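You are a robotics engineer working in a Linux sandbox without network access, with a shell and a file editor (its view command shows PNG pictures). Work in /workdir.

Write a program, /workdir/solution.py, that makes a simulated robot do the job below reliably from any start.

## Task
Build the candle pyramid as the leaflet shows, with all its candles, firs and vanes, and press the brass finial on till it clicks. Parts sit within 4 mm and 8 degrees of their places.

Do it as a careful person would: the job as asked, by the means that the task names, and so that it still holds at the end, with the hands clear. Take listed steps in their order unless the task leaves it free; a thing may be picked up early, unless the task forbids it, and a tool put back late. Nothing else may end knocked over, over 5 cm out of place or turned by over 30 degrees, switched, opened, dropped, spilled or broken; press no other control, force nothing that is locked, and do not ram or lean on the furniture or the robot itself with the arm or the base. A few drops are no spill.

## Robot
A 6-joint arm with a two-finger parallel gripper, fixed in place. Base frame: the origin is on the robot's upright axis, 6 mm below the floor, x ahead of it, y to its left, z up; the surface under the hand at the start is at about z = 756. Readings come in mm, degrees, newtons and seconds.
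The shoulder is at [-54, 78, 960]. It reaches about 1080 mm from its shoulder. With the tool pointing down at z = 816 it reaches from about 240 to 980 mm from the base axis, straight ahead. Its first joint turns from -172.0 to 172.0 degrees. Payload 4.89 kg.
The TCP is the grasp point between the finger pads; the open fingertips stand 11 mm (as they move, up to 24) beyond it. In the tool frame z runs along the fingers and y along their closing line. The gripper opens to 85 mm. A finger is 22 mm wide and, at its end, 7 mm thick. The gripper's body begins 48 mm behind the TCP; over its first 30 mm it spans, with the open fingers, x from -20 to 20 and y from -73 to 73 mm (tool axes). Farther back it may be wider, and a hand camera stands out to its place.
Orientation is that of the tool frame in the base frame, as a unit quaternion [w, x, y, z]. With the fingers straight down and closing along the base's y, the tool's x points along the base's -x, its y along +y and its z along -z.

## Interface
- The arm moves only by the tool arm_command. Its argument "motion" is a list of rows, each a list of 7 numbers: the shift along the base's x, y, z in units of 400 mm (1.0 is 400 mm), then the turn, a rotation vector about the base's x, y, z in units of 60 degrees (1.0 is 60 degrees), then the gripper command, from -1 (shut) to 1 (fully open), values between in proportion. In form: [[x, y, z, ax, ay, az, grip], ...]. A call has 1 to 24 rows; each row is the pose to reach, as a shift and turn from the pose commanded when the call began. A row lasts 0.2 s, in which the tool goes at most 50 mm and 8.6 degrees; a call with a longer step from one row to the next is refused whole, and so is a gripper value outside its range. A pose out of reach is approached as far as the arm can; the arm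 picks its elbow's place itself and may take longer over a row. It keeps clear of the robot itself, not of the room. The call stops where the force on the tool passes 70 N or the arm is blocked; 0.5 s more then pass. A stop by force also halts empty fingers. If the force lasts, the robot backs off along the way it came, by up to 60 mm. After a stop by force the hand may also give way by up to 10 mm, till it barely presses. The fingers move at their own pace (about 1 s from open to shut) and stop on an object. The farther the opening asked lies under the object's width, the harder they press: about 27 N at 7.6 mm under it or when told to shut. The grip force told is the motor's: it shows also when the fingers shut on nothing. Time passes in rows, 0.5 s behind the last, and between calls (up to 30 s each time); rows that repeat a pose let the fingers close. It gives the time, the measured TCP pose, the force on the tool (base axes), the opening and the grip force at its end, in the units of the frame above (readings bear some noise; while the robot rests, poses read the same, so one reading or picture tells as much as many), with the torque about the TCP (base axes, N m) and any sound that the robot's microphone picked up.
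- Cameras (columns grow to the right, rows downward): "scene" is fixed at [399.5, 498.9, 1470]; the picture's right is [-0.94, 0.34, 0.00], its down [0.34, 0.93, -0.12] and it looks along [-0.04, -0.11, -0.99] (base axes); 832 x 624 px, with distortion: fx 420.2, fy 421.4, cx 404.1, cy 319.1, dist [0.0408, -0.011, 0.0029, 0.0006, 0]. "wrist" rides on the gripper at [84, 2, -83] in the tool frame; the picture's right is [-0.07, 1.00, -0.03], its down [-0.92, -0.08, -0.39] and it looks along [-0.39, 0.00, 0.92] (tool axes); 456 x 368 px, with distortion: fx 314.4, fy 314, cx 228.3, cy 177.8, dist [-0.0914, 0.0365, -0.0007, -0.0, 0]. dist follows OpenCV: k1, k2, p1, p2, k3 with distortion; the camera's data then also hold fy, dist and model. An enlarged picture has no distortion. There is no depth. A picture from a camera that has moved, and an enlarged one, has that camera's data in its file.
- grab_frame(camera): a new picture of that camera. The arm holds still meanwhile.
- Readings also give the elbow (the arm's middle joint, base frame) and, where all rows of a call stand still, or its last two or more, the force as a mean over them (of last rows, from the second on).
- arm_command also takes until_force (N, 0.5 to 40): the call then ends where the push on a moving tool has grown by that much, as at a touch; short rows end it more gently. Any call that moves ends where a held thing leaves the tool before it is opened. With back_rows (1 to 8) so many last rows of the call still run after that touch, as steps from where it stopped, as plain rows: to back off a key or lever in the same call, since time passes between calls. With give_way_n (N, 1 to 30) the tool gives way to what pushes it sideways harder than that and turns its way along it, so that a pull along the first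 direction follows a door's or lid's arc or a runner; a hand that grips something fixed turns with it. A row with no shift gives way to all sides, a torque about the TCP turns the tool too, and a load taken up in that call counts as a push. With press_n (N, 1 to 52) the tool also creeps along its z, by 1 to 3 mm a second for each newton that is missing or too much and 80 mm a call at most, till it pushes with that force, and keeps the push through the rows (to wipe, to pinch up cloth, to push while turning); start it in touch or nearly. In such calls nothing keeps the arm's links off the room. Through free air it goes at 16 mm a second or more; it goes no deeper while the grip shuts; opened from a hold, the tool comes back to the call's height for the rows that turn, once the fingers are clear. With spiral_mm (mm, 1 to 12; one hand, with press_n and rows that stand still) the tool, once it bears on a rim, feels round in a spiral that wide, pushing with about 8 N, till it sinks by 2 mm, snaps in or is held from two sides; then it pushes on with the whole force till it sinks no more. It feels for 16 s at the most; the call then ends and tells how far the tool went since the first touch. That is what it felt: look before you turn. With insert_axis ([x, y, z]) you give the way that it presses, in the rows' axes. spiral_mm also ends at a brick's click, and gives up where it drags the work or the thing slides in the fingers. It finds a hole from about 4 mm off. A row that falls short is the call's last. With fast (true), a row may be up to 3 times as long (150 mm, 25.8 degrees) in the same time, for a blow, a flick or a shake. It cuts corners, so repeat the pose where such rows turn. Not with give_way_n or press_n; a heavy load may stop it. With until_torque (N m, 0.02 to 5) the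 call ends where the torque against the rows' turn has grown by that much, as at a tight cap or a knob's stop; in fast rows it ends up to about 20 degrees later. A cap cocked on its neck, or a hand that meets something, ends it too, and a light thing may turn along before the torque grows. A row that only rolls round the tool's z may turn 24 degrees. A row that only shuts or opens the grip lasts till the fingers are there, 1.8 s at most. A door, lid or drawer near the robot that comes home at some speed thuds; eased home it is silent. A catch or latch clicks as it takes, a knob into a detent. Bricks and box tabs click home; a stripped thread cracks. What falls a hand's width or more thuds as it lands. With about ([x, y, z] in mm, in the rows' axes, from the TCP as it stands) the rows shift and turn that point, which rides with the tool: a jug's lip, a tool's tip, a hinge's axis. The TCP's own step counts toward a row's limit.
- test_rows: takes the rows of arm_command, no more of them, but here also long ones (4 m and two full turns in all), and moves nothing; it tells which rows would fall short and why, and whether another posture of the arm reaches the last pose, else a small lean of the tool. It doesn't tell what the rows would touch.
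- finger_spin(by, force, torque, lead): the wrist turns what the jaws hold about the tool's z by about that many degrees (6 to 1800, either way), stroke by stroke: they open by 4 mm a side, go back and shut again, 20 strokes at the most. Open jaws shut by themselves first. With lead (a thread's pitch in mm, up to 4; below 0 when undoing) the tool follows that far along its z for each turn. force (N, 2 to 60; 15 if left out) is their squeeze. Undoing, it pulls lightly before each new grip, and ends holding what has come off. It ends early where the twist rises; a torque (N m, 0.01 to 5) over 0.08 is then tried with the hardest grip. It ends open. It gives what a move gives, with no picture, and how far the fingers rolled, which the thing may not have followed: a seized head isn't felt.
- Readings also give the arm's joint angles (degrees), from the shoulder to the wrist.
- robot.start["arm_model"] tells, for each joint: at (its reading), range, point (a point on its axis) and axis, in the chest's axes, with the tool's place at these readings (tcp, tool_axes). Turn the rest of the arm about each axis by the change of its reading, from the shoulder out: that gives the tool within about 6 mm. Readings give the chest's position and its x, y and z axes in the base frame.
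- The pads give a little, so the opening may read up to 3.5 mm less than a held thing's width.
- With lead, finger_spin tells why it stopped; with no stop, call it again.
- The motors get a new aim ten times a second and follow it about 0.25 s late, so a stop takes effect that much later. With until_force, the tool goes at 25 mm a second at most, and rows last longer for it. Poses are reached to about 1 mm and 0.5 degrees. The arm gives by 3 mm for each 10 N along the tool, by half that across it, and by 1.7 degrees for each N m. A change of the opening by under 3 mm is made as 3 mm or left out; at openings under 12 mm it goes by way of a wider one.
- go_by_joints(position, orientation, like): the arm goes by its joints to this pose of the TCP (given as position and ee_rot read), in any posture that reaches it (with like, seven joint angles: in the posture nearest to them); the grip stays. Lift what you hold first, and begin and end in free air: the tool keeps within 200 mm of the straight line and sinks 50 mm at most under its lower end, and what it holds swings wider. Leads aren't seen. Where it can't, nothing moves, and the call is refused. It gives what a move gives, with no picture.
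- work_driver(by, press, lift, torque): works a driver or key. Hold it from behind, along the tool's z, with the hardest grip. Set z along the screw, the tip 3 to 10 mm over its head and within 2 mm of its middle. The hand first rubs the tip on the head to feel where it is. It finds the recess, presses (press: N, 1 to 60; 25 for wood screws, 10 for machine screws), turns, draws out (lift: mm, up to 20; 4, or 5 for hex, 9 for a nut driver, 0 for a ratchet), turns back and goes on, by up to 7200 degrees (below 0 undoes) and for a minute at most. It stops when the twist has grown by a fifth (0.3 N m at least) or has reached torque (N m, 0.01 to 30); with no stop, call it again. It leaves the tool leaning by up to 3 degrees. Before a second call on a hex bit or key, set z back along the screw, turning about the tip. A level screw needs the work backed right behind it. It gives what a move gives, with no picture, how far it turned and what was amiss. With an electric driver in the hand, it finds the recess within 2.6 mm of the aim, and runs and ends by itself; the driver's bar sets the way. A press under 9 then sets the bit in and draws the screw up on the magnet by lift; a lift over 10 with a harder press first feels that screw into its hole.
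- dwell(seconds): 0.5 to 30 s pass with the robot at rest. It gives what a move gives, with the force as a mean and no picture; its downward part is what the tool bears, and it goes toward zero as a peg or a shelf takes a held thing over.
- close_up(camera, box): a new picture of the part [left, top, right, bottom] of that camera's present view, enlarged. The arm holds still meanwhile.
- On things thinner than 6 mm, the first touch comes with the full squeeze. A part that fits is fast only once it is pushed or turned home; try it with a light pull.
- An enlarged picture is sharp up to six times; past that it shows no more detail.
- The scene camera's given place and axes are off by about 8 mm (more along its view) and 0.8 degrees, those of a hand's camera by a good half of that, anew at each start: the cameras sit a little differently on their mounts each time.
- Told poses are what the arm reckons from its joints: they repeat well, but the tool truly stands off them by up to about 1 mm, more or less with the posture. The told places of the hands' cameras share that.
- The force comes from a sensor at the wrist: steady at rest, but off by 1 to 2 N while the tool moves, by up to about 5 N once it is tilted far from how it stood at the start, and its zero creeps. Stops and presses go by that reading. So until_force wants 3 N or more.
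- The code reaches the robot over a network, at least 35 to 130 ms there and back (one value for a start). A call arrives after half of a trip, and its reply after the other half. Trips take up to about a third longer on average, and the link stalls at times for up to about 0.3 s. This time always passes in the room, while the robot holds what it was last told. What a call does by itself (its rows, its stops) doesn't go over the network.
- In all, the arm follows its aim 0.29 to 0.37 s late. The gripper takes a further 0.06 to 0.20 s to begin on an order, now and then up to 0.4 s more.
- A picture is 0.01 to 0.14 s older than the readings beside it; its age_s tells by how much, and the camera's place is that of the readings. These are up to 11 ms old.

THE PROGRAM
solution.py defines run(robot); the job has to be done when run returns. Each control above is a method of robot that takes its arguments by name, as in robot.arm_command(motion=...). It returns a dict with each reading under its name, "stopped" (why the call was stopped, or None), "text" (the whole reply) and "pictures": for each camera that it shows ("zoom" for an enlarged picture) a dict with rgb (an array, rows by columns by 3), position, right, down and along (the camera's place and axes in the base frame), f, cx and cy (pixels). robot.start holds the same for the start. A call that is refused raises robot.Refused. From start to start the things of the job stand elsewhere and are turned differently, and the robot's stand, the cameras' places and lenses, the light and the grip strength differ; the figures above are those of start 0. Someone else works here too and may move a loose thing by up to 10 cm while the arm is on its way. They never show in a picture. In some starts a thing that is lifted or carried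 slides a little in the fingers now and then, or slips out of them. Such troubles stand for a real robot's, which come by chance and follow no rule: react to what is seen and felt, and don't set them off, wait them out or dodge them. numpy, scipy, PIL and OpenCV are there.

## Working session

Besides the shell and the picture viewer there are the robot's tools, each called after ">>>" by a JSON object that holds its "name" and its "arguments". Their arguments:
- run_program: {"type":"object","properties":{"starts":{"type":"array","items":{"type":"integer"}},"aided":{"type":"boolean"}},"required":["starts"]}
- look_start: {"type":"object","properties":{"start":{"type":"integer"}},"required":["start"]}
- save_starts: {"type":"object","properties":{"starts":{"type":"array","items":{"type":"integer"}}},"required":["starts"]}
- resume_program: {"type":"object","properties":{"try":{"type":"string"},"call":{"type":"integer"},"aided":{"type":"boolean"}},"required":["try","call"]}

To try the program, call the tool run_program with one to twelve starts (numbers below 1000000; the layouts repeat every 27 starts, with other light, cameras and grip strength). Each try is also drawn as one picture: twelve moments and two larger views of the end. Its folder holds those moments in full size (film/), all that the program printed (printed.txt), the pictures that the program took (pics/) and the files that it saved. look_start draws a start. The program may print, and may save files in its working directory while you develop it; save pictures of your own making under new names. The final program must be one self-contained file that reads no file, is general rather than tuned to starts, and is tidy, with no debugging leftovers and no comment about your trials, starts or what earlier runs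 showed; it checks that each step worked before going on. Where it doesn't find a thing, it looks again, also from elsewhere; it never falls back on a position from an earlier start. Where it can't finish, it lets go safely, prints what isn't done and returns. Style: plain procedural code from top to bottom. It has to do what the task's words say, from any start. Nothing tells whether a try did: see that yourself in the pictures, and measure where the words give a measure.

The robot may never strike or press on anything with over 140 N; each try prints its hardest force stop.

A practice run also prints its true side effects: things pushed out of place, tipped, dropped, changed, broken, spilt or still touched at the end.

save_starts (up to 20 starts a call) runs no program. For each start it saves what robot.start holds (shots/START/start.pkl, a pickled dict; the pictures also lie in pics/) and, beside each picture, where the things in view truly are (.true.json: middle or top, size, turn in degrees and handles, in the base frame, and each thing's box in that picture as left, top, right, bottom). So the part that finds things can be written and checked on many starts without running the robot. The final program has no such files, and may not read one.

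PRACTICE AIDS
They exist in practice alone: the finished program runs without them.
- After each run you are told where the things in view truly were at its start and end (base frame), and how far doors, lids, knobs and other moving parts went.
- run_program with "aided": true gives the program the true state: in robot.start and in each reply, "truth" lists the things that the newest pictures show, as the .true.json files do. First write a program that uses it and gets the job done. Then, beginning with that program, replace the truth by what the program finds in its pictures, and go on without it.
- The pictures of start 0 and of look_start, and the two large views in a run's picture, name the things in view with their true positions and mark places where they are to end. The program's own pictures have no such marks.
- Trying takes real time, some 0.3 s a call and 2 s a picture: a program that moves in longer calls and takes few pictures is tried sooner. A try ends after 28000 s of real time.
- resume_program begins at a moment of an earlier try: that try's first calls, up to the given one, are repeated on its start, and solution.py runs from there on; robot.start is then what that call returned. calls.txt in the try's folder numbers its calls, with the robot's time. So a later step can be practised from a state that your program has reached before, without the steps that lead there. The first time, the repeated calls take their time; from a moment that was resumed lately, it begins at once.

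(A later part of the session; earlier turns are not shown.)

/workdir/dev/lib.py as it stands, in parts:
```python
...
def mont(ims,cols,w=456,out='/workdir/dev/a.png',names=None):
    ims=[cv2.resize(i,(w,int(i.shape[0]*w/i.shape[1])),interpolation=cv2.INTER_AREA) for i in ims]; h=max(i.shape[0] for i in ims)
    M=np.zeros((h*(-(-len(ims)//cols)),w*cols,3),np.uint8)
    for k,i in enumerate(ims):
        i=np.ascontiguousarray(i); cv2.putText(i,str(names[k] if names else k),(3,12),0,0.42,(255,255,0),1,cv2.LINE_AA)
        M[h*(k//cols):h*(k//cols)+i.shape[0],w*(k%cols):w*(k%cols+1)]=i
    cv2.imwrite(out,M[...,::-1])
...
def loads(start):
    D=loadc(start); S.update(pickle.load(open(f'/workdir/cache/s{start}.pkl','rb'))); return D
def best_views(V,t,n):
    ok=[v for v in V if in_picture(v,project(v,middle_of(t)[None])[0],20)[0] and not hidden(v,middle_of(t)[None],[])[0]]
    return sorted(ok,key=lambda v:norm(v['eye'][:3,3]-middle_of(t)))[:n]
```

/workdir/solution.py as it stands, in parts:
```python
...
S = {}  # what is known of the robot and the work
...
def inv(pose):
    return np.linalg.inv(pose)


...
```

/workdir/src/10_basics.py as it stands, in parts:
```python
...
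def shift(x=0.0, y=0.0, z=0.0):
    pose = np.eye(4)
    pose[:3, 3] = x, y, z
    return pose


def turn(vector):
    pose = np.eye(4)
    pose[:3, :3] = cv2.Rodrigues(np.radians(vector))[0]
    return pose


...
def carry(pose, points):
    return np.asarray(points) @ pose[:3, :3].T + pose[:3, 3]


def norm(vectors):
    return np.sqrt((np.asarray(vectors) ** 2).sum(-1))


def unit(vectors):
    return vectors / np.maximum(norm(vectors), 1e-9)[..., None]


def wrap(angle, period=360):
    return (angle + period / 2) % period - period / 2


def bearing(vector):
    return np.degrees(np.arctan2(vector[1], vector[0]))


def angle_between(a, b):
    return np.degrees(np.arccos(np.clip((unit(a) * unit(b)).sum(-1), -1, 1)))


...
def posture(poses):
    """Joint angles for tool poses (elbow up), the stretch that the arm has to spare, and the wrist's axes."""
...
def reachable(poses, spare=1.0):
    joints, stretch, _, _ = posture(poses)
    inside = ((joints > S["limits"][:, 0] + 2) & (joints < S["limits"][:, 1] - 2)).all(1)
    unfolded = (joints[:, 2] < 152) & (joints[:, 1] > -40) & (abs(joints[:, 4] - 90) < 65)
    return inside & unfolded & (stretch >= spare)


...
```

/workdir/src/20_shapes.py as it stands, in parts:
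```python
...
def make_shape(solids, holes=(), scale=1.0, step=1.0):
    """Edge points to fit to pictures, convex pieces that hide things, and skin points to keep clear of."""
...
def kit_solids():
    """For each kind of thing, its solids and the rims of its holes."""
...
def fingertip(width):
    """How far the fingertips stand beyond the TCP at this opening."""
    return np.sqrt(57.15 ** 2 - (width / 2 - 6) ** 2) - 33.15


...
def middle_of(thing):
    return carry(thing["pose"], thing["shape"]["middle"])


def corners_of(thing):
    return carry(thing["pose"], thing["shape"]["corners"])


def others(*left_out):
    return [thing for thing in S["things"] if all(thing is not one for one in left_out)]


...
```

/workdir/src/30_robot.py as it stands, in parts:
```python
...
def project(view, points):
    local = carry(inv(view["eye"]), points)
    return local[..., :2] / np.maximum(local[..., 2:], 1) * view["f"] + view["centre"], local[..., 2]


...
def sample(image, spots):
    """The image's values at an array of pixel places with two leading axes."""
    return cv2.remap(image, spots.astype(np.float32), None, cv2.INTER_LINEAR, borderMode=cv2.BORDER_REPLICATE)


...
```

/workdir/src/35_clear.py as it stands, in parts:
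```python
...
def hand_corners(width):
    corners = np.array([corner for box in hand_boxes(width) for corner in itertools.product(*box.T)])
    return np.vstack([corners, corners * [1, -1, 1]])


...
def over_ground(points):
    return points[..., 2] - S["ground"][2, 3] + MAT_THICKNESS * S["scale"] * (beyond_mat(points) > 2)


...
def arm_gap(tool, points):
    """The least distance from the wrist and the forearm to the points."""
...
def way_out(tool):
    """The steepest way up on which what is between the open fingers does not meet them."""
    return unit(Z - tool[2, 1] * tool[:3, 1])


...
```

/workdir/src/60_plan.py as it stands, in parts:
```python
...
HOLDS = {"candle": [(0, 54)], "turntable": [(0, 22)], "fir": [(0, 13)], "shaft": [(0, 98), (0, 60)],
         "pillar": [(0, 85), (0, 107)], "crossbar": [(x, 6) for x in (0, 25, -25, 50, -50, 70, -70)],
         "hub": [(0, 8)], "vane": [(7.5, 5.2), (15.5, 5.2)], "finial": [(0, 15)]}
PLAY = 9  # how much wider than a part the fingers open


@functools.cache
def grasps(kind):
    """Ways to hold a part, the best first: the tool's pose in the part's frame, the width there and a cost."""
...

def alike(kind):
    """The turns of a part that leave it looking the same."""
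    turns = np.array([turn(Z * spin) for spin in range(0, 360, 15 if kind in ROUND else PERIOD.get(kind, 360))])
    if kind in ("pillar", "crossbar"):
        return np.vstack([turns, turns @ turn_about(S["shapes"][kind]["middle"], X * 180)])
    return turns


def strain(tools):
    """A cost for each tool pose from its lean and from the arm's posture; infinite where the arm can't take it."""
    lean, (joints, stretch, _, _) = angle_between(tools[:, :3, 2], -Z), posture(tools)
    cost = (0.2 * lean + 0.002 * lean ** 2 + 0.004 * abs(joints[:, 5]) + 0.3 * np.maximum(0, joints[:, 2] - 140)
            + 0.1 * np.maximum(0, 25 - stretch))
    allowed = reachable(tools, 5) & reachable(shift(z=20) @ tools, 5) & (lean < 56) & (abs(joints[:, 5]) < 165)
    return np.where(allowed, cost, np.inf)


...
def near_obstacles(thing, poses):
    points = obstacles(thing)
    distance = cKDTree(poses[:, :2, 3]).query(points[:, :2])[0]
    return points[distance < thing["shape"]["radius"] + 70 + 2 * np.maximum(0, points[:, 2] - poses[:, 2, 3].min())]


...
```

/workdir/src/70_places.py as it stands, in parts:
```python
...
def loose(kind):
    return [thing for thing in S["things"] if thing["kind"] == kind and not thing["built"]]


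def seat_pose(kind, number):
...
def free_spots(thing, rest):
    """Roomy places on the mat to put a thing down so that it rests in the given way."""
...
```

```bash
cd /workdir && export OMP_NUM_THREADS=1 && cat >> dev/lib.py <<'E'
def upto(s,kind):
    D=loads(s); S.update(dice=np.random.default_rng(0),setbacks=0,held=None)
    for f in (grasps,hand_boxes,hand_corners): f.cache_clear()
    for k in STEPS:
        if k==kind: break
        for n,t in enumerate(loose(k)): t.update(pose=seat_pose(k,n),seat=n,built=True)
    return D
def desc(g): T=g['tool']; return f"c{g['cost']:.0f} p{np.degrees(np.arcsin(T[0,2])):.0f} r{np.degrees(np.arctan2(T[1,2],-T[2,2])):.0f} tip{carry(T,Z*fingertip(g['width'])).round(1)} w{g['width']:.1f}"
E
cat > /tmp/a.py <<'E'
exec(open('/workdir/dev/lib.py').read())
for s in (110,114,123,126,127,129,132,133,134):
    upto(s,'crossbar'); t=loose('crossbar')[0]; p=t['pose'][:3,3]-[60,0,0]
    sp=free_spots(t,np.eye(4)); st=t['pose']@alike('crossbar')
    best={}
    for g in grasps('crossbar'):
        T=st[:2]@g['tool']; r=round(abs(np.degrees(np.arcsin(g['tool'][2,1])))); v=posture(T)[1].max()
        if v>best.get(r,(-999,))[0]: best[r]=(round(v),desc(g))
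    print(s,'dist',norm(p[:2]).round(),'angle to radial',wrap(bearing(t['pose'][:3,0])-bearing(p),180).round(),'spots',len(sp),best)
E
python3 /tmp/a.py
```

```text
110 dist 1064.0 angle to radial 12.0 spots 10 {0: (93, 'c34 p-60 r0 tip[66.7  0.   6.1] w24.3'), 15: (91, 'c44 p60 r-15 tip[-62.4  -0.5   3.7] w26.4')}
114 dist 1031.0 angle to radial 26.0 spots 10 {0: (104, 'c31 p50 r0 tip[-65.5   0.    6.2] w23.9'), 15: (111, 'c44 p50 r-15 tip[-61.7  -0.7   3.1] w25.9')}
123 dist 1020.0 angle to radial 39.0 spots 10 {0: (84, 'c32 p60 r0 tip[-67.9   0.    6.2] w24.7'), 15: (100, 'c45 p-50 r15 tip[63.9  0.7  3.3] w26.8')}
126 dist 1016.0 angle to radial 74.0 spots 10 {0: (-18, 'c27 p30 r0 tip[-70.3   0.    6.8] w25.7'), 15: (33, 'c42 p20 r-15 tip[-67.9  -1.3   1. ] w27.9')}
127 dist 967.0 angle to radial -85.0 spots 10 {0: (-46, 'c22 p-50 r0 tip[-73.2   0.   -0.8] w24.2'), 15: (14, 'c33 p10 r15 tip[-45.9   1.4   0.4] w26.3')}
129 dist 1043.0 angle to radial 45.0 spots 10 {0: (46, 'c32 p60 r0 tip[-67.    0.    6.2] w24.4'), 15: (62, 'c44 p50 r-15 tip[-63.1  -0.7   3.2] w26.5')}
132 dist 1007.0 angle to radial -62.0 spots 10 {0: (8, 'c32 p-50 r0 tip[68.8  0.   6.5] w25.1'), 15: (45, 'c46 p-30 r-15 tip[66.  -0.9  2.5] w27.2')}
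133 dist 1014.0 angle to radial 73.0 spots 10 {0: (-36, 'c24 p45 r0 tip[-64.4   0.    3.9] w24.4'), 15: (16, 'c45 p-30 r15 tip[64.2  0.9  2.3] w26.5')}
134 dist 944.0 angle to radial 47.0 spots 10 {0: (137, 'c32 p60 r0 tip[-66.5   0.    6.1] w24.2'), 15: (158, 'c44 p45 r-15 tip[-62.8  -0.7   2.9] w26.3')}
```

```bash
cd /workdir && export OMP_NUM_THREADS=1 && python3 - <<'E'
p='src/60_plan.py'; s=open(p).read()
i=s.index('@functools.cache'); j=s.index('def alike')
s=s[:i]+'''def pinch(points, aside, depth):
    """Where along y pads close on the points when their tips go this deep, and a cost for how poorly they hold."""
    between = points[(abs(points[:, 0] - aside) < 11) & (points[:, 2] < depth) & (points[:, 2] > depth - 37.5)]
    low, high = between[:, 1].min(initial=99), between[:, 1].max(initial=-99)
    if not 8 < high - low < 75:
        return low, high, np.inf
    patches = [between[abs(between[:, 1] - side) < 0.04] for side in (low, high)]
    length = max(norm(np.ptp(patch, axis=0)) for patch in patches)
    bites = np.array([depth - patch[:, 2].min() for patch in patches])
    return low, high, 50 / length + (16 / (bites + 0.5)).sum() if length > 5 and bites.max() > 2 else np.inf


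@functools.cache
def grasps(kind):
    """Ways to hold a part: the tool's pose in the part's frame, the width there and a cost."""
    shape, found = S["shapes"][kind], []
    surface = np.vstack([shape["points"], make_shape(*kit_solids()[kind], S["scale"], 0.3)["skin"]])
    pitches = range(-30, 31, 15) if kind in ("vane", "hub", "turntable") else [45, -45, *range(-70, 71, 10)]
    for (x, z), roll, pitch in itertools.product(HOLDS[kind], ROLLS.get(kind, [0]), pitches):
        frame = shift(x * S["scale"], 0, z * S["scale"]) @ turn(X * roll) @ turn(Y * (180 + pitch))
        local = carry(inv(frame), surface)
        for aside, depth in itertools.product((0, 6, -6) if kind in ROUND else [0], (-3, -1, 0, 1, 2.5, 4, 5.5, 10, 18)):
            low, high, cost = pinch(local, aside, depth)
            if cost == np.inf:
                continue
            tool = frame @ shift(aside, (low + high) / 2, depth - fingertip(high - low))
            if gap(tool, high - low + PLAY, shape["skin"]) > 2.5:
                cost += 0.3 * abs(aside) + 0.25 * abs(x) + 0.8 * abs(wrap(roll, 90)) + 0.03 * max(0, pitch)
                spins = range(0, PERIOD[kind], 15) if kind in ("turntable", "hub") else [0]
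                found += [{"tool": turn(Z * spin) @ tool, "width": high - low, "cost": cost} for spin in spins]
                if kind == "vane":
                    found.append({"tool": tool @ turn(Z * 180), "width": high - low, "cost": cost + 5})
    return found


'''+s[j:]
s=s.replace('PLAY = 9 ','''# How far the fingers' closing line may be rolled from a part's y about its x.
ROLLS = {"vane": [face + skew for face in (0, 90, 180, 270) for skew in (0, 15, -15)], "crossbar": (0, 7, -7, 14, -14),
         "finial": (0, 90)}
PLAY = 6.5 ''')
open(p,'w').write(s)
E
cat >> dev/lib.py <<'E'
def why(t,poses,G=None,n=4):
    pts=near_obstacles(t,poses); R=[]
    for g in G or grasps(t['kind']):
        T=poses@g['tool']; c=strain(T)
        for k in np.flatnonzero(c<np.inf):
            w=g['width']; cs=carry(T[k],np.vstack([hand_corners(round(w)),hand_corners(round(w+PLAY))])); gr=over_ground(cs).min()
            if gr<0: R.append((gr-1,gr,0,0,0,g,T[k])); continue
            b=pts[pts[:,2]>cs[:,2].min()]
            a=min(gap(T[k],w,pts),gap(T[k],w+PLAY,pts)); room=min(gap(shift(*way_out(T[k])*r)@T[k],w+PLAY,b) for r in (0,12,28,50,80)) if a>0 else 0
            ag=arm_gap(T[k],b) if room>0 else 0
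            R.append((min(gr,a,room,ag/10)+.01*min(gr,2),gr,a,room,ag,g,T[k]))
    print(' reachable',len(R))
    for r in sorted(R,key=lambda r:-r[0])[:n]: print('  ground %.1f gap %.1f room %.1f arm %.0f'%r[1:5],desc(r[5]),'lean %.0f'%angle_between(r[6][:3,2],-Z))
E
cat > /tmp/a.py <<'E'
exec(open('/workdir/dev/lib.py').read())
def rel(t): P=inv(S['ground'])@t['pose']; return P[:3,3].round(1),P[:3,2].round(2),P[:3,0].round(2)
for s,k in [(134,'crossbar'),(127,'crossbar'),(129,'crossbar'),(133,'crossbar'),(109,'finial'),(111,'finial'),(118,'finial'),(128,'finial'),(110,'fir'),(111,'fir')]:
    upto(s,k); t=max(loose(k),key=lambda t:norm(t['pose'][:2,3])-3000*t['pose'][2,2]); print(s,k,*rel(t)); why(t,t['pose']@alike(k),n=2)
E
python3 /tmp/a.py
```

```text
134 crossbar [357.6  67.7  -8.2] [-0.02 -0.    1.  ] [-0.03  1.    0.  ]
 reachable 3355
  ground 1.2 gap 1.1 room 1.1 arm 35 c34 p10 r7 tip[-24.   -0.    8.6] w24.7 lean 12
  ground 1.2 gap 1.1 room 1.1 arm 35 c35 p-10 r-7 tip[24.   0.   8.6] w24.7 lean 12
127 crossbar [341.6  81.8  -0.9] [ 0.1  -0.02  0.99] [-0.78  0.62  0.09]
 reachable 176
  ground 4.0 gap 12.0 room 12.0 arm 35 c50 p0 r-14 tip[46.8 -0.3  5.7] w25.5 lean 12
  ground 5.1 gap 12.0 room 12.0 arm 35 c46 p-10 r-14 tip[47.  -0.   6.6] w25.6 lean 12
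129 crossbar [295.2 173.3  -1.9] [-0.02  0.07  1.  ] [-0.13  0.99 -0.08]
 reachable 814
  ground 3.7 gap 12.0 room 12.0 arm 35 c38 p-45 r0 tip[68.2  0.   7.8] w24.4 lean 41
  ground 4.6 gap 12.0 room 12.0 arm 35 c37 p-40 r0 tip[68.  0.  8.] w24.4 lean 36
133 crossbar [286.5  96.3  -0.3] [-0.04 -0.02  1.  ] [-0.51  0.86  0.  ]
 reachable 146
  ground -1.6 gap 0.0 room 0.0 arm 0 c44 p-20 r14 tip[24.7 -0.4  8.5] w25.8 lean 26
  ground -1.6 gap 0.0 room 0.0 arm 0 c43 p20 r-14 tip[-24.7   0.4   8.5] w25.8 lean 26
109 finial [-180.5   34.5    8.2] [ 0.39 -0.92  0.01] [ 0.12  0.05 -0.99]
 reachable 3998
  ground 5.5 gap 0.2 room 0.2 arm 35 c23 p-40 r90 tip[-4.6 -3.9 17. ] w34.0 lean 32
  ground 5.0 gap 0.2 room 0.2 arm 35 c14 p10 r90 tip[-5.7  2.  17. ] w34.0 lean 27
111 finial [-172.1   14.6    7.3] [-0.69  0.71  0.15] [-0.15  0.07 -0.99]
 reachable 4423
  ground 6.9 gap 0.3 room 1.4 arm 21 c33 p20 r90 tip[-0.3 -0.9 16.8] w33.6 lean 9
  ground 2.1 gap 0.2 room 0.2 arm 35 c23 p-60 r0 tip[3.  0.  9.2] w17.3 lean 27
118 finial [ 297.8 -180.6   -0. ] [-0.78  0.63  0.03] [ 0.03  0.07 -1.  ]
 reachable 3264
  ground 3.1 gap 2.1 room 2.1 arm 35 c38 p-50 r90 tip[-3.1 -5.2 16.6] w33.2 lean 14
  ground 4.5 gap 2.1 room 2.1 arm 35 c34 p40 r90 tip[-0.6 -0.8 16.6] w33.2 lean 14
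128 finial [236.9  -8.    6.8] [ 0.53 -0.85  0.06] [ 0.21  0.06 -0.98]
 reachable 1332
  ground 1.1 gap 0.5 room 0.5 arm 35 c16 p40 r0 tip[-5.2  0.  10.9] w16.7 lean 48
  ground 3.4 gap 0.0 room 0.0 arm 0 c17 p-45 r0 tip[4.2 0.  9.7] w16.7 lean 42
110 fir [367.3 111.1  -8. ] [-0.02 -0.01  1.  ] [1.   0.09 0.02]
 reachable 51
  ground -2.0 gap 0.0 room 0.0 arm 0 c16 p45 r0 tip[ 0.   0.  12.2] w21.6 lean 46
  ground -2.0 gap 0.0 room 0.0 arm 0 c16 p45 r0 tip[ 0.   0.  12.2] w21.6 lean 46
111 fir [174.1 -89.3   4.5] [0.8  0.04 0.59] [ 0.59  0.02 -0.8 ]
 reachable 2495
  ground 10.2 gap 5.7 room 5.7 arm 35 c16 p45 r0 tip[ 0.   0.  12.5] w22.1 lean 9
  ground 6.3 gap 4.7 room 4.7 arm 35 c16 p45 r0 tip[ 0.   0.  12.5] w22.1 lean 14
```

```bash
cd /workdir && export OMP_NUM_THREADS=1 && cat > /tmp/a.py <<'E'
exec(open('/workdir/dev/lib.py').read())
ims=[];nm=[]
for s,k in [(134,'crossbar'),(133,'crossbar'),(126,'crossbar'),(132,'crossbar'),(109,'finial'),(111,'finial'),(128,'finial'),(121,'finial'),(110,'fir'),(111,'fir')]:
    D=loads(s); t=max(loose(k),key=lambda t:norm(t['pose'][:2,3])-3000*t['pose'][2,2])
    v=min(best_views(D['V'],t,9),key=lambda v:angle_between(v['eye'][:3,3]-middle_of(t),Z))
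    u,w=np.meshgrid(np.arange(-110,110,.65),np.arange(110,-110,-.65)); G=middle_of(t)+np.dstack([u,w,0*u])@S['ground'][:3,:3].T
    im=sample(v['rgb'],project(v,G)[0]).copy(); d=unit(([60,0,0]-middle_of(t))*[1,1,0])@S['ground'][:3,:3]
    cv2.arrowedLine(im,(290,30),(int(290+50*d[0]),int(30-50*d[1])),(255,0,255),2); ims.append(im); nm.append(f'{s} {k}')
mont(ims,5,338,names=nm)
E
python3 /tmp/a.py
```

```text
(no output)
```

View /workdir/dev/a.png

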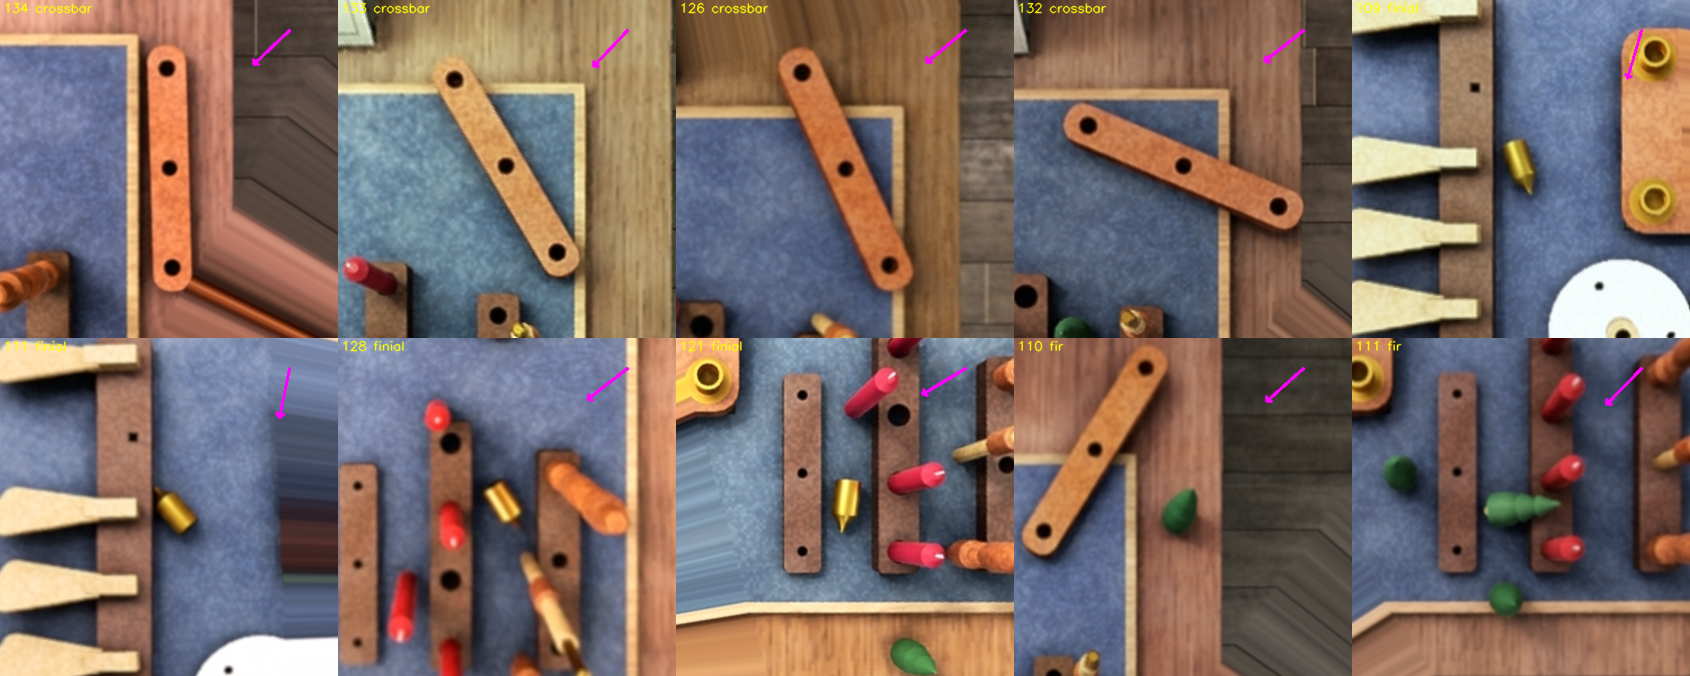

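```bash
cd /workdir && export OMP_NUM_THREADS=1 && cat > /tmp/a.py <<'E'
exec(open('/workdir/dev/lib.py').read())
upto(109,'finial'); t=loose('finial')[0]; G=inv(S['ground'])
for o in S['things']:
    if 'rack' in o['kind']: c=carry(G,corners_of(o)); print(o['kind'],c.min(0),c.max(0))
for g in grasps('finial'):
    if g['width']>30 and abs(g['tool'][0,2])<.01:
        T=t['pose']@alike('finial')@g['tool']; T=T[T[:,2,2].argmin()]
        print(desc(g),[(o['kind'],round(gap(T,g['width']+PLAY,carry(o['pose'],o['shape']['skin'])),1)) for o in others(t) if gap(T,g['width']+PLAY,carry(o['pose'],o['shape']['skin']))<10],strain(T[None]),posture(T)[0].round())
E
python3 /tmp/a.py | cut -c1-200
```

```text
fir rack [ 138.88 -127.56    0.46] [163.44   4.66   7.64]
candle rack [ 199.35 -127.59    0.66] [225.8   33.91  15.11]
pillar rack [ 270.08 -127.6     0.66] [296.66  14.08  13.89]
vane rack [-225.82 -136.88   -0.12] [-191.73  137.01   12.54]
c19 p0 r90 tip[ 0.  0. 17.] w34.0 [('vane rack', np.float64(0.0)), ('crossbar', np.float64(3.5)), ('vane', np.float64(0.0)), ('pillar', np.float64(6.6))] [2.14] [[  58.   38.   99.  142.   95. -138.]]
c12 p0 r90 tip[ 0.  1. 17.] w34.0 [('vane rack', np.float64(0.0)), ('crossbar', np.float64(2.5)), ('vane', np.float64(0.0)), ('pillar', np.float64(6.1))] [2.14] [[  58.   38.   99.  142.   95. -138.]]
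c8 p0 r90 tip[ 0.   2.5 17. ] w34.0 [('vane rack', np.float64(0.0)), ('crossbar', np.float64(1.0)), ('vane', np.float64(0.0)), ('pillar', np.float64(5.6))] [2.14] [[  58.   38.   99.  142.   95. -138.
c7 p0 r90 tip[ 0.  4. 17.] w34.0 [('vane rack', np.float64(0.0)), ('crossbar', np.float64(0.0)), ('vane', np.float64(0.0)), ('pillar', np.float64(5.5))] [2.14] [[  58.   38.   99.  142.   95. -138.]]
c6 p0 r90 tip[ 0.   5.5 17. ] w34.0 [('vane rack', np.float64(0.0)), ('crossbar', np.float64(0.0)), ('vane', np.float64(0.0)), ('pillar', np.float64(5.3))] [2.14] [[  58.   38.   99.  142.   95. -138.
c4 p0 r90 tip[ 0. 10. 17.] w34.0 [('vane rack', np.float64(0.0)), ('crossbar', np.float64(0.0)), ('vane', np.float64(0.0)), ('pillar', np.float64(4.9))] [2.14] [[  58.   39.   99.  143.   95. -138.]]
c4 p0 r90 tip[ 0. 18. 17.] w34.0 [('vane rack', np.float64(0.0)), ('crossbar', np.float64(0.0)), ('vane', np.float64(0.0)), ('pillar', np.float64(0.2))] [2.14] [[  58.   40.   99.  144.   95. -138.]]
c22 p0 r90 tip[-6.  0. 17.] w34.0 [('vane rack', np.float64(2.2)), ('crossbar', np.float64(3.5)), ('vane', np.float64(0.0)), ('pillar', np.float64(3.9))] [2.14] [[  58.   38.   98.  141.   95. -139.]]
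c14 p0 r90 tip[-6.  1. 17.] w34.0 [('vane rack', np.float64(2.2)), ('crossbar', np.float64(2.5)), ('vane', np.float64(0.0)), ('pillar', np.float64(2.9))] [2.14] [[  58.   38.   98.  141.   95. -139.]]
c11 p0 r90 tip[-6.   2.5 17. ] w34.0 [('vane rack', np.float64(2.2)), ('crossbar', np.float64(1.0)), ('vane', np.float64(0.0)), ('pillar', np.float64(1.5))] [2.15] [[  58.   38.   98.  142.   95. -139
c9 p0 r90 tip[-6.  4. 17.] w34.0 [('vane rack', np.float64(2.2)), ('crossbar', np.float64(0.0)), ('vane', np.float64(0.0)), ('pillar', np.float64(0.6))] [2.15] [[  58.   38.   98.  142.   95. -139.]]
c8 p0 r90 tip[-6.   5.5 17. ] w34.0 [('vane rack', np.float64(2.2)), ('crossbar', np.float64(0.0)), ('vane', np.float64(0.0)), ('pillar', np.float64(0.6))] [2.15] [[  58.   38.   98.  142.   95. -139.
c6 p0 r90 tip[-6. 10. 17.] w34.0 [('vane rack', np.float64(2.2)), ('crossbar', np.float64(0.0)), ('vane', np.float64(0.0)), ('pillar', np.float64(0.0))] [2.15] [[  58.   39.   98.  142.   95. -139.]]
c6 p0 r90 tip[-6. 18. 17.] w34.0 [('vane rack', np.float64(2.2)), ('crossbar', np.float64(0.0)), ('vane', np.float64(0.0)), ('pillar', np.float64(0.0))] [2.15] [[  58.   40.   98.  143.   95. -139.]]
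c22 p0 r90 tip[ 6.  0. 17.] w34.0 [('vane rack', np.float64(0.0)), ('crossbar', np.float64(5.2)), ('vane', np.float64(0.0))] [2.14] [[  59.   37.   99.  142.   95. -138.]]
c14 p0 r90 tip[ 6.  1. 17.] w34.0 [('vane rack', np.float64(0.0)), ('crossbar', np.float64(4.2)), ('vane', np.float64(0.0))] [2.14] [[  59.   37.   99.  142.   95. -138.]]
c11 p0 r90 tip[ 6.   2.5 17. ] w34.0 [('vane rack', np.float64(0.0)), ('crossbar', np.float64(2.8)), ('vane', np.float64(0.0))] [2.14] [[  59.   38.   99.  142.   95. -138.]]
c9 p0 r90 tip[ 6.  4. 17.] w34.0 [('vane rack', np.float64(0.0)), ('crossbar', np.float64(1.5)), ('vane', np.float64(0.0))] [2.14] [[  59.   38.   99.  143.   95. -138.]]
c8 p0 r90 tip[ 6.   5.5 17. ] w34.0 [('vane rack', np.float64(0.0)), ('crossbar', np.float64(1.0)), ('vane', np.float64(0.0))] [2.14] [[  59.   38.  100.  143.   95. -138.]]
c6 p0 r90 tip[ 6. 10. 17.] w34.0 [('vane rack', np.float64(0.0)), ('crossbar', np.float64(0.8)), ('vane', np.float64(0.0)), ('pillar', np.float64(8.2))] [2.14] [[  59.   38.  100.  143.   95. -138.]]
c6 p0 r90 tip[ 6. 18. 17.] w34.0 [('vane rack', np.float64(0.0)), ('crossbar', np.float64(0.1)), ('vane', np.float64(0.0)), ('pillar', np.float64(6.1))] [2.14] [[  59.   39.  100.  144.   95. -138.]]
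```

```bash
cd /workdir && export OMP_NUM_THREADS=1 && python3 - <<'E'
p='src/60_plan.py'; s=open(p).read()
s=s.replace("reachable(tools, 5) & reachable(shift(z=20) @ tools, 5) & (lean < 56) & (abs(joints[:, 5]) < 165)","reachable(tools, 3) & reachable(shift(z=20) @ tools, 3) & (lean < 58) & (abs(joints[:, 5]) < 168)")
s=s.replace("else [45, -45, *range(-70, 71, 10)]","else [45, -45, 55, -55, *range(-70, 71, 10)]")
s=s.replace("(-3, -1, 0, 1, 2.5, 4, 5.5, 10, 18)","(-6, -4.5, -3, -1.5, 0, 1.2, 2.5, 4, 5.5, 10, 18)")
open(p,'w').write(s)
E
cat > /tmp/a.py <<'E'
exec(open('/workdir/dev/lib.py').read())
def rel(t): P=inv(S['ground'])@t['pose']; return P[:3,3].round(1),P[:3,2].round(2),P[:3,0].round(2)
upto(110,'fir'); t=max(loose('fir'),key=lambda t:norm(t['pose'][:2,3])); why(t,np.array([t['pose']@turn(Z*a) for a in range(0,360,3)]),n=6)
for o in others(t):
    if o['kind'] in('shaft','pillar'): print(o['kind'],rel(o)[0])
print([desc(g) for g in grasps('fir') if abs(g['tool'][0,2])>.7 and carry(g['tool'],hand_corners(round(g['width'])))[:,2].min()>3])
for s in (133,126,132):
    upto(s,'crossbar'); t=loose('crossbar')[0]; print(s,rel(t)); why(t,t['pose']@alike('crossbar'),n=3)
E
python3 /tmp/a.py
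```

```text
 reachable 728
  ground 3.4 gap 0.0 room 0.0 arm 0 c18 p-45 r0 tip[ 0.   0.  12.2] w21.6 lean 46
  ground 3.4 gap 0.0 room 0.0 arm 0 c18 p-45 r0 tip[ 0.   0.  12.2] w21.6 lean 46
  ground 3.3 gap 0.0 room 0.0 arm 0 c18 p-45 r0 tip[ 0.   0.  12.2] w21.6 lean 46
  ground 3.3 gap 0.0 room 0.0 arm 0 c18 p-45 r0 tip[ 0.   0.  12.2] w21.6 lean 46
  ground 2.9 gap 0.0 room 0.0 arm 0 c14 p-45 r0 tip[-0.8  0.  11.4] w21.6 lean 46
  ground 2.5 gap 0.0 room 0.0 arm 0 c14 p-45 r0 tip[-0.8  0.  11.4] w21.6 lean 46
shaft [302.   -0.6   0.2]
pillar [282.4 -56.1   0.6]
pillar [ 282.3 -112.9    0.3]
['c18 p-45 r0 tip[ 0.   0.  12.2] w21.6', 'c14 p-45 r0 tip[-0.8  0.  11.4] w21.6', 'c19 p-45 r0 tip[-4.2  0.  16.5] w21.6', 'c16 p-45 r0 tip[-5.1  0.  15.6] w21.6', 'c13 p-45 r0 tip[-6.   0.  14.7] w21.6', 'c11 p-45 r0 tip[-7.1  0.  13.6] w21.6', 'c11 p-45 r0 tip[-8.1  0.  12.6] w21.6', 'c16 p45 r0 tip[ 0.   0.  12.2] w21.6', 'c12 p45 r0 tip[ 0.8  0.  11.4] w21.6', 'c18 p45 r0 tip[ 4.2  0.  16.5] w21.6', 'c14 p45 r0 tip[ 5.1  0.  15.6] w21.6', 'c12 p45 r0 tip[ 6.   0.  14.7] w21.6', 'c10 p45 r0 tip[ 7.1  0.  13.6] w21.6', 'c9 p45 r0 tip[ 8.1  0.  12.6] w21.6', 'c19 p-55 r0 tip[ 0.   0.  12.2] w21.6', 'c21 p-55 r0 tip[-3.4  0.  17.1] w21.6', 'c17 p-55 r0 tip[-4.4  0.  16.5] w21.6', 'c14 p-55 r0 tip[-5.5  0.  15.7] w21.6', 'c12 p-55 r0 tip[-6.7  0.  14.9] w21.6', 'c11 p-55 r0 tip[-7.9  0.  14. ] w21.6', 'c18 p-50 r0 tip[ 0.   0.  12.2] w21.6', 'c14 p-50 r0 tip[-0.9  0.  11.5] w21.6', 'c20 p-50 r0 tip[-3.9  0.  16.8] w21.6', 'c16 p-50 r0 tip[-4.8  0.  16.1] w21.6', 'c13 p-50 r0 tip[-5.8  0.  15.2] w21.6', 'c11 p-50 r0 tip[-6.9  0.  14.3] w21.6', 'c11 p-50 r0 tip[-8.1  0.  13.3] w21.6', 'c22 p-60 r0 tip[-3.   0.  17.4] w21.6', 'c17 p-60 r0 tip[-4.   0.  16.8] w21.6', 'c14 p-60 r0 tip[-5.2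  0.  16.2] w21.6', 'c12 p-60 r0 tip[-6.5  0.  15.4] w21.6', 'c12 p-60 r0 tip[-7.8  0.  14.7] w21.6']
133 (array([286.5,  96.3,  -0.3]), array([-0.04, -0.02,  1.  ]), array([-0.51,  0.86,  0.  ]))
 reachable 234
  ground -0.2 gap 0.0 room 0.0 arm 0 c43 p-20 r14 tip[25.2 -0.5  9.9] w25.4 lean 26
  ground -0.2 gap 0.0 room 0.0 arm 0 c43 p20 r-14 tip[-25.2   0.5   9.9] w25.4 lean 26
  ground -0.2 gap 0.0 room 0.0 arm 0 c50 p-20 r14 tip[48.8 -0.5  9.9] w25.4 lean 26
126 (array([318.2, 122.2,  -0.2]), array([-0.14, -0.06,  0.99]), array([-0.42,  0.91,  0.  ]))
 reachable 710
  ground 1.7 gap 11.6 room 12.0 arm 35 c39 p-20 r7 tip[51.9 -0.2 11.6] w26.0 lean 25
  ground 1.7 gap 11.6 room 12.0 arm 35 c38 p20 r-7 tip[-51.9   0.2  11.6] w26.0 lean 25
  ground 0.3 gap 10.2 room 12.0 arm 35 c38 p-20 r7 tip[51.4 -0.2 10.2] w26.3 lean 25
132 (array([318.7, 106. ,  -0.5]), array([-0.01, -0.02,  1.  ]), array([-0.92,  0.39,  0.  ]))
 reachable 1002
  ground 4.5 gap 12.0 room 12.0 arm 35 c55 p-20 r-7 tip[50.7  0.3 11.5] w25.5 lean 21
  ground 4.5 gap 12.0 room 12.0 arm 35 c55 p20 r7 tip[-50.7  -0.3  11.5] w25.5 lean 21
  ground 3.0 gap 12.0 room 12.0 arm 35 c37 p-20 r-7 tip[50.1  0.2 10.1] w25.6 lean 21
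```

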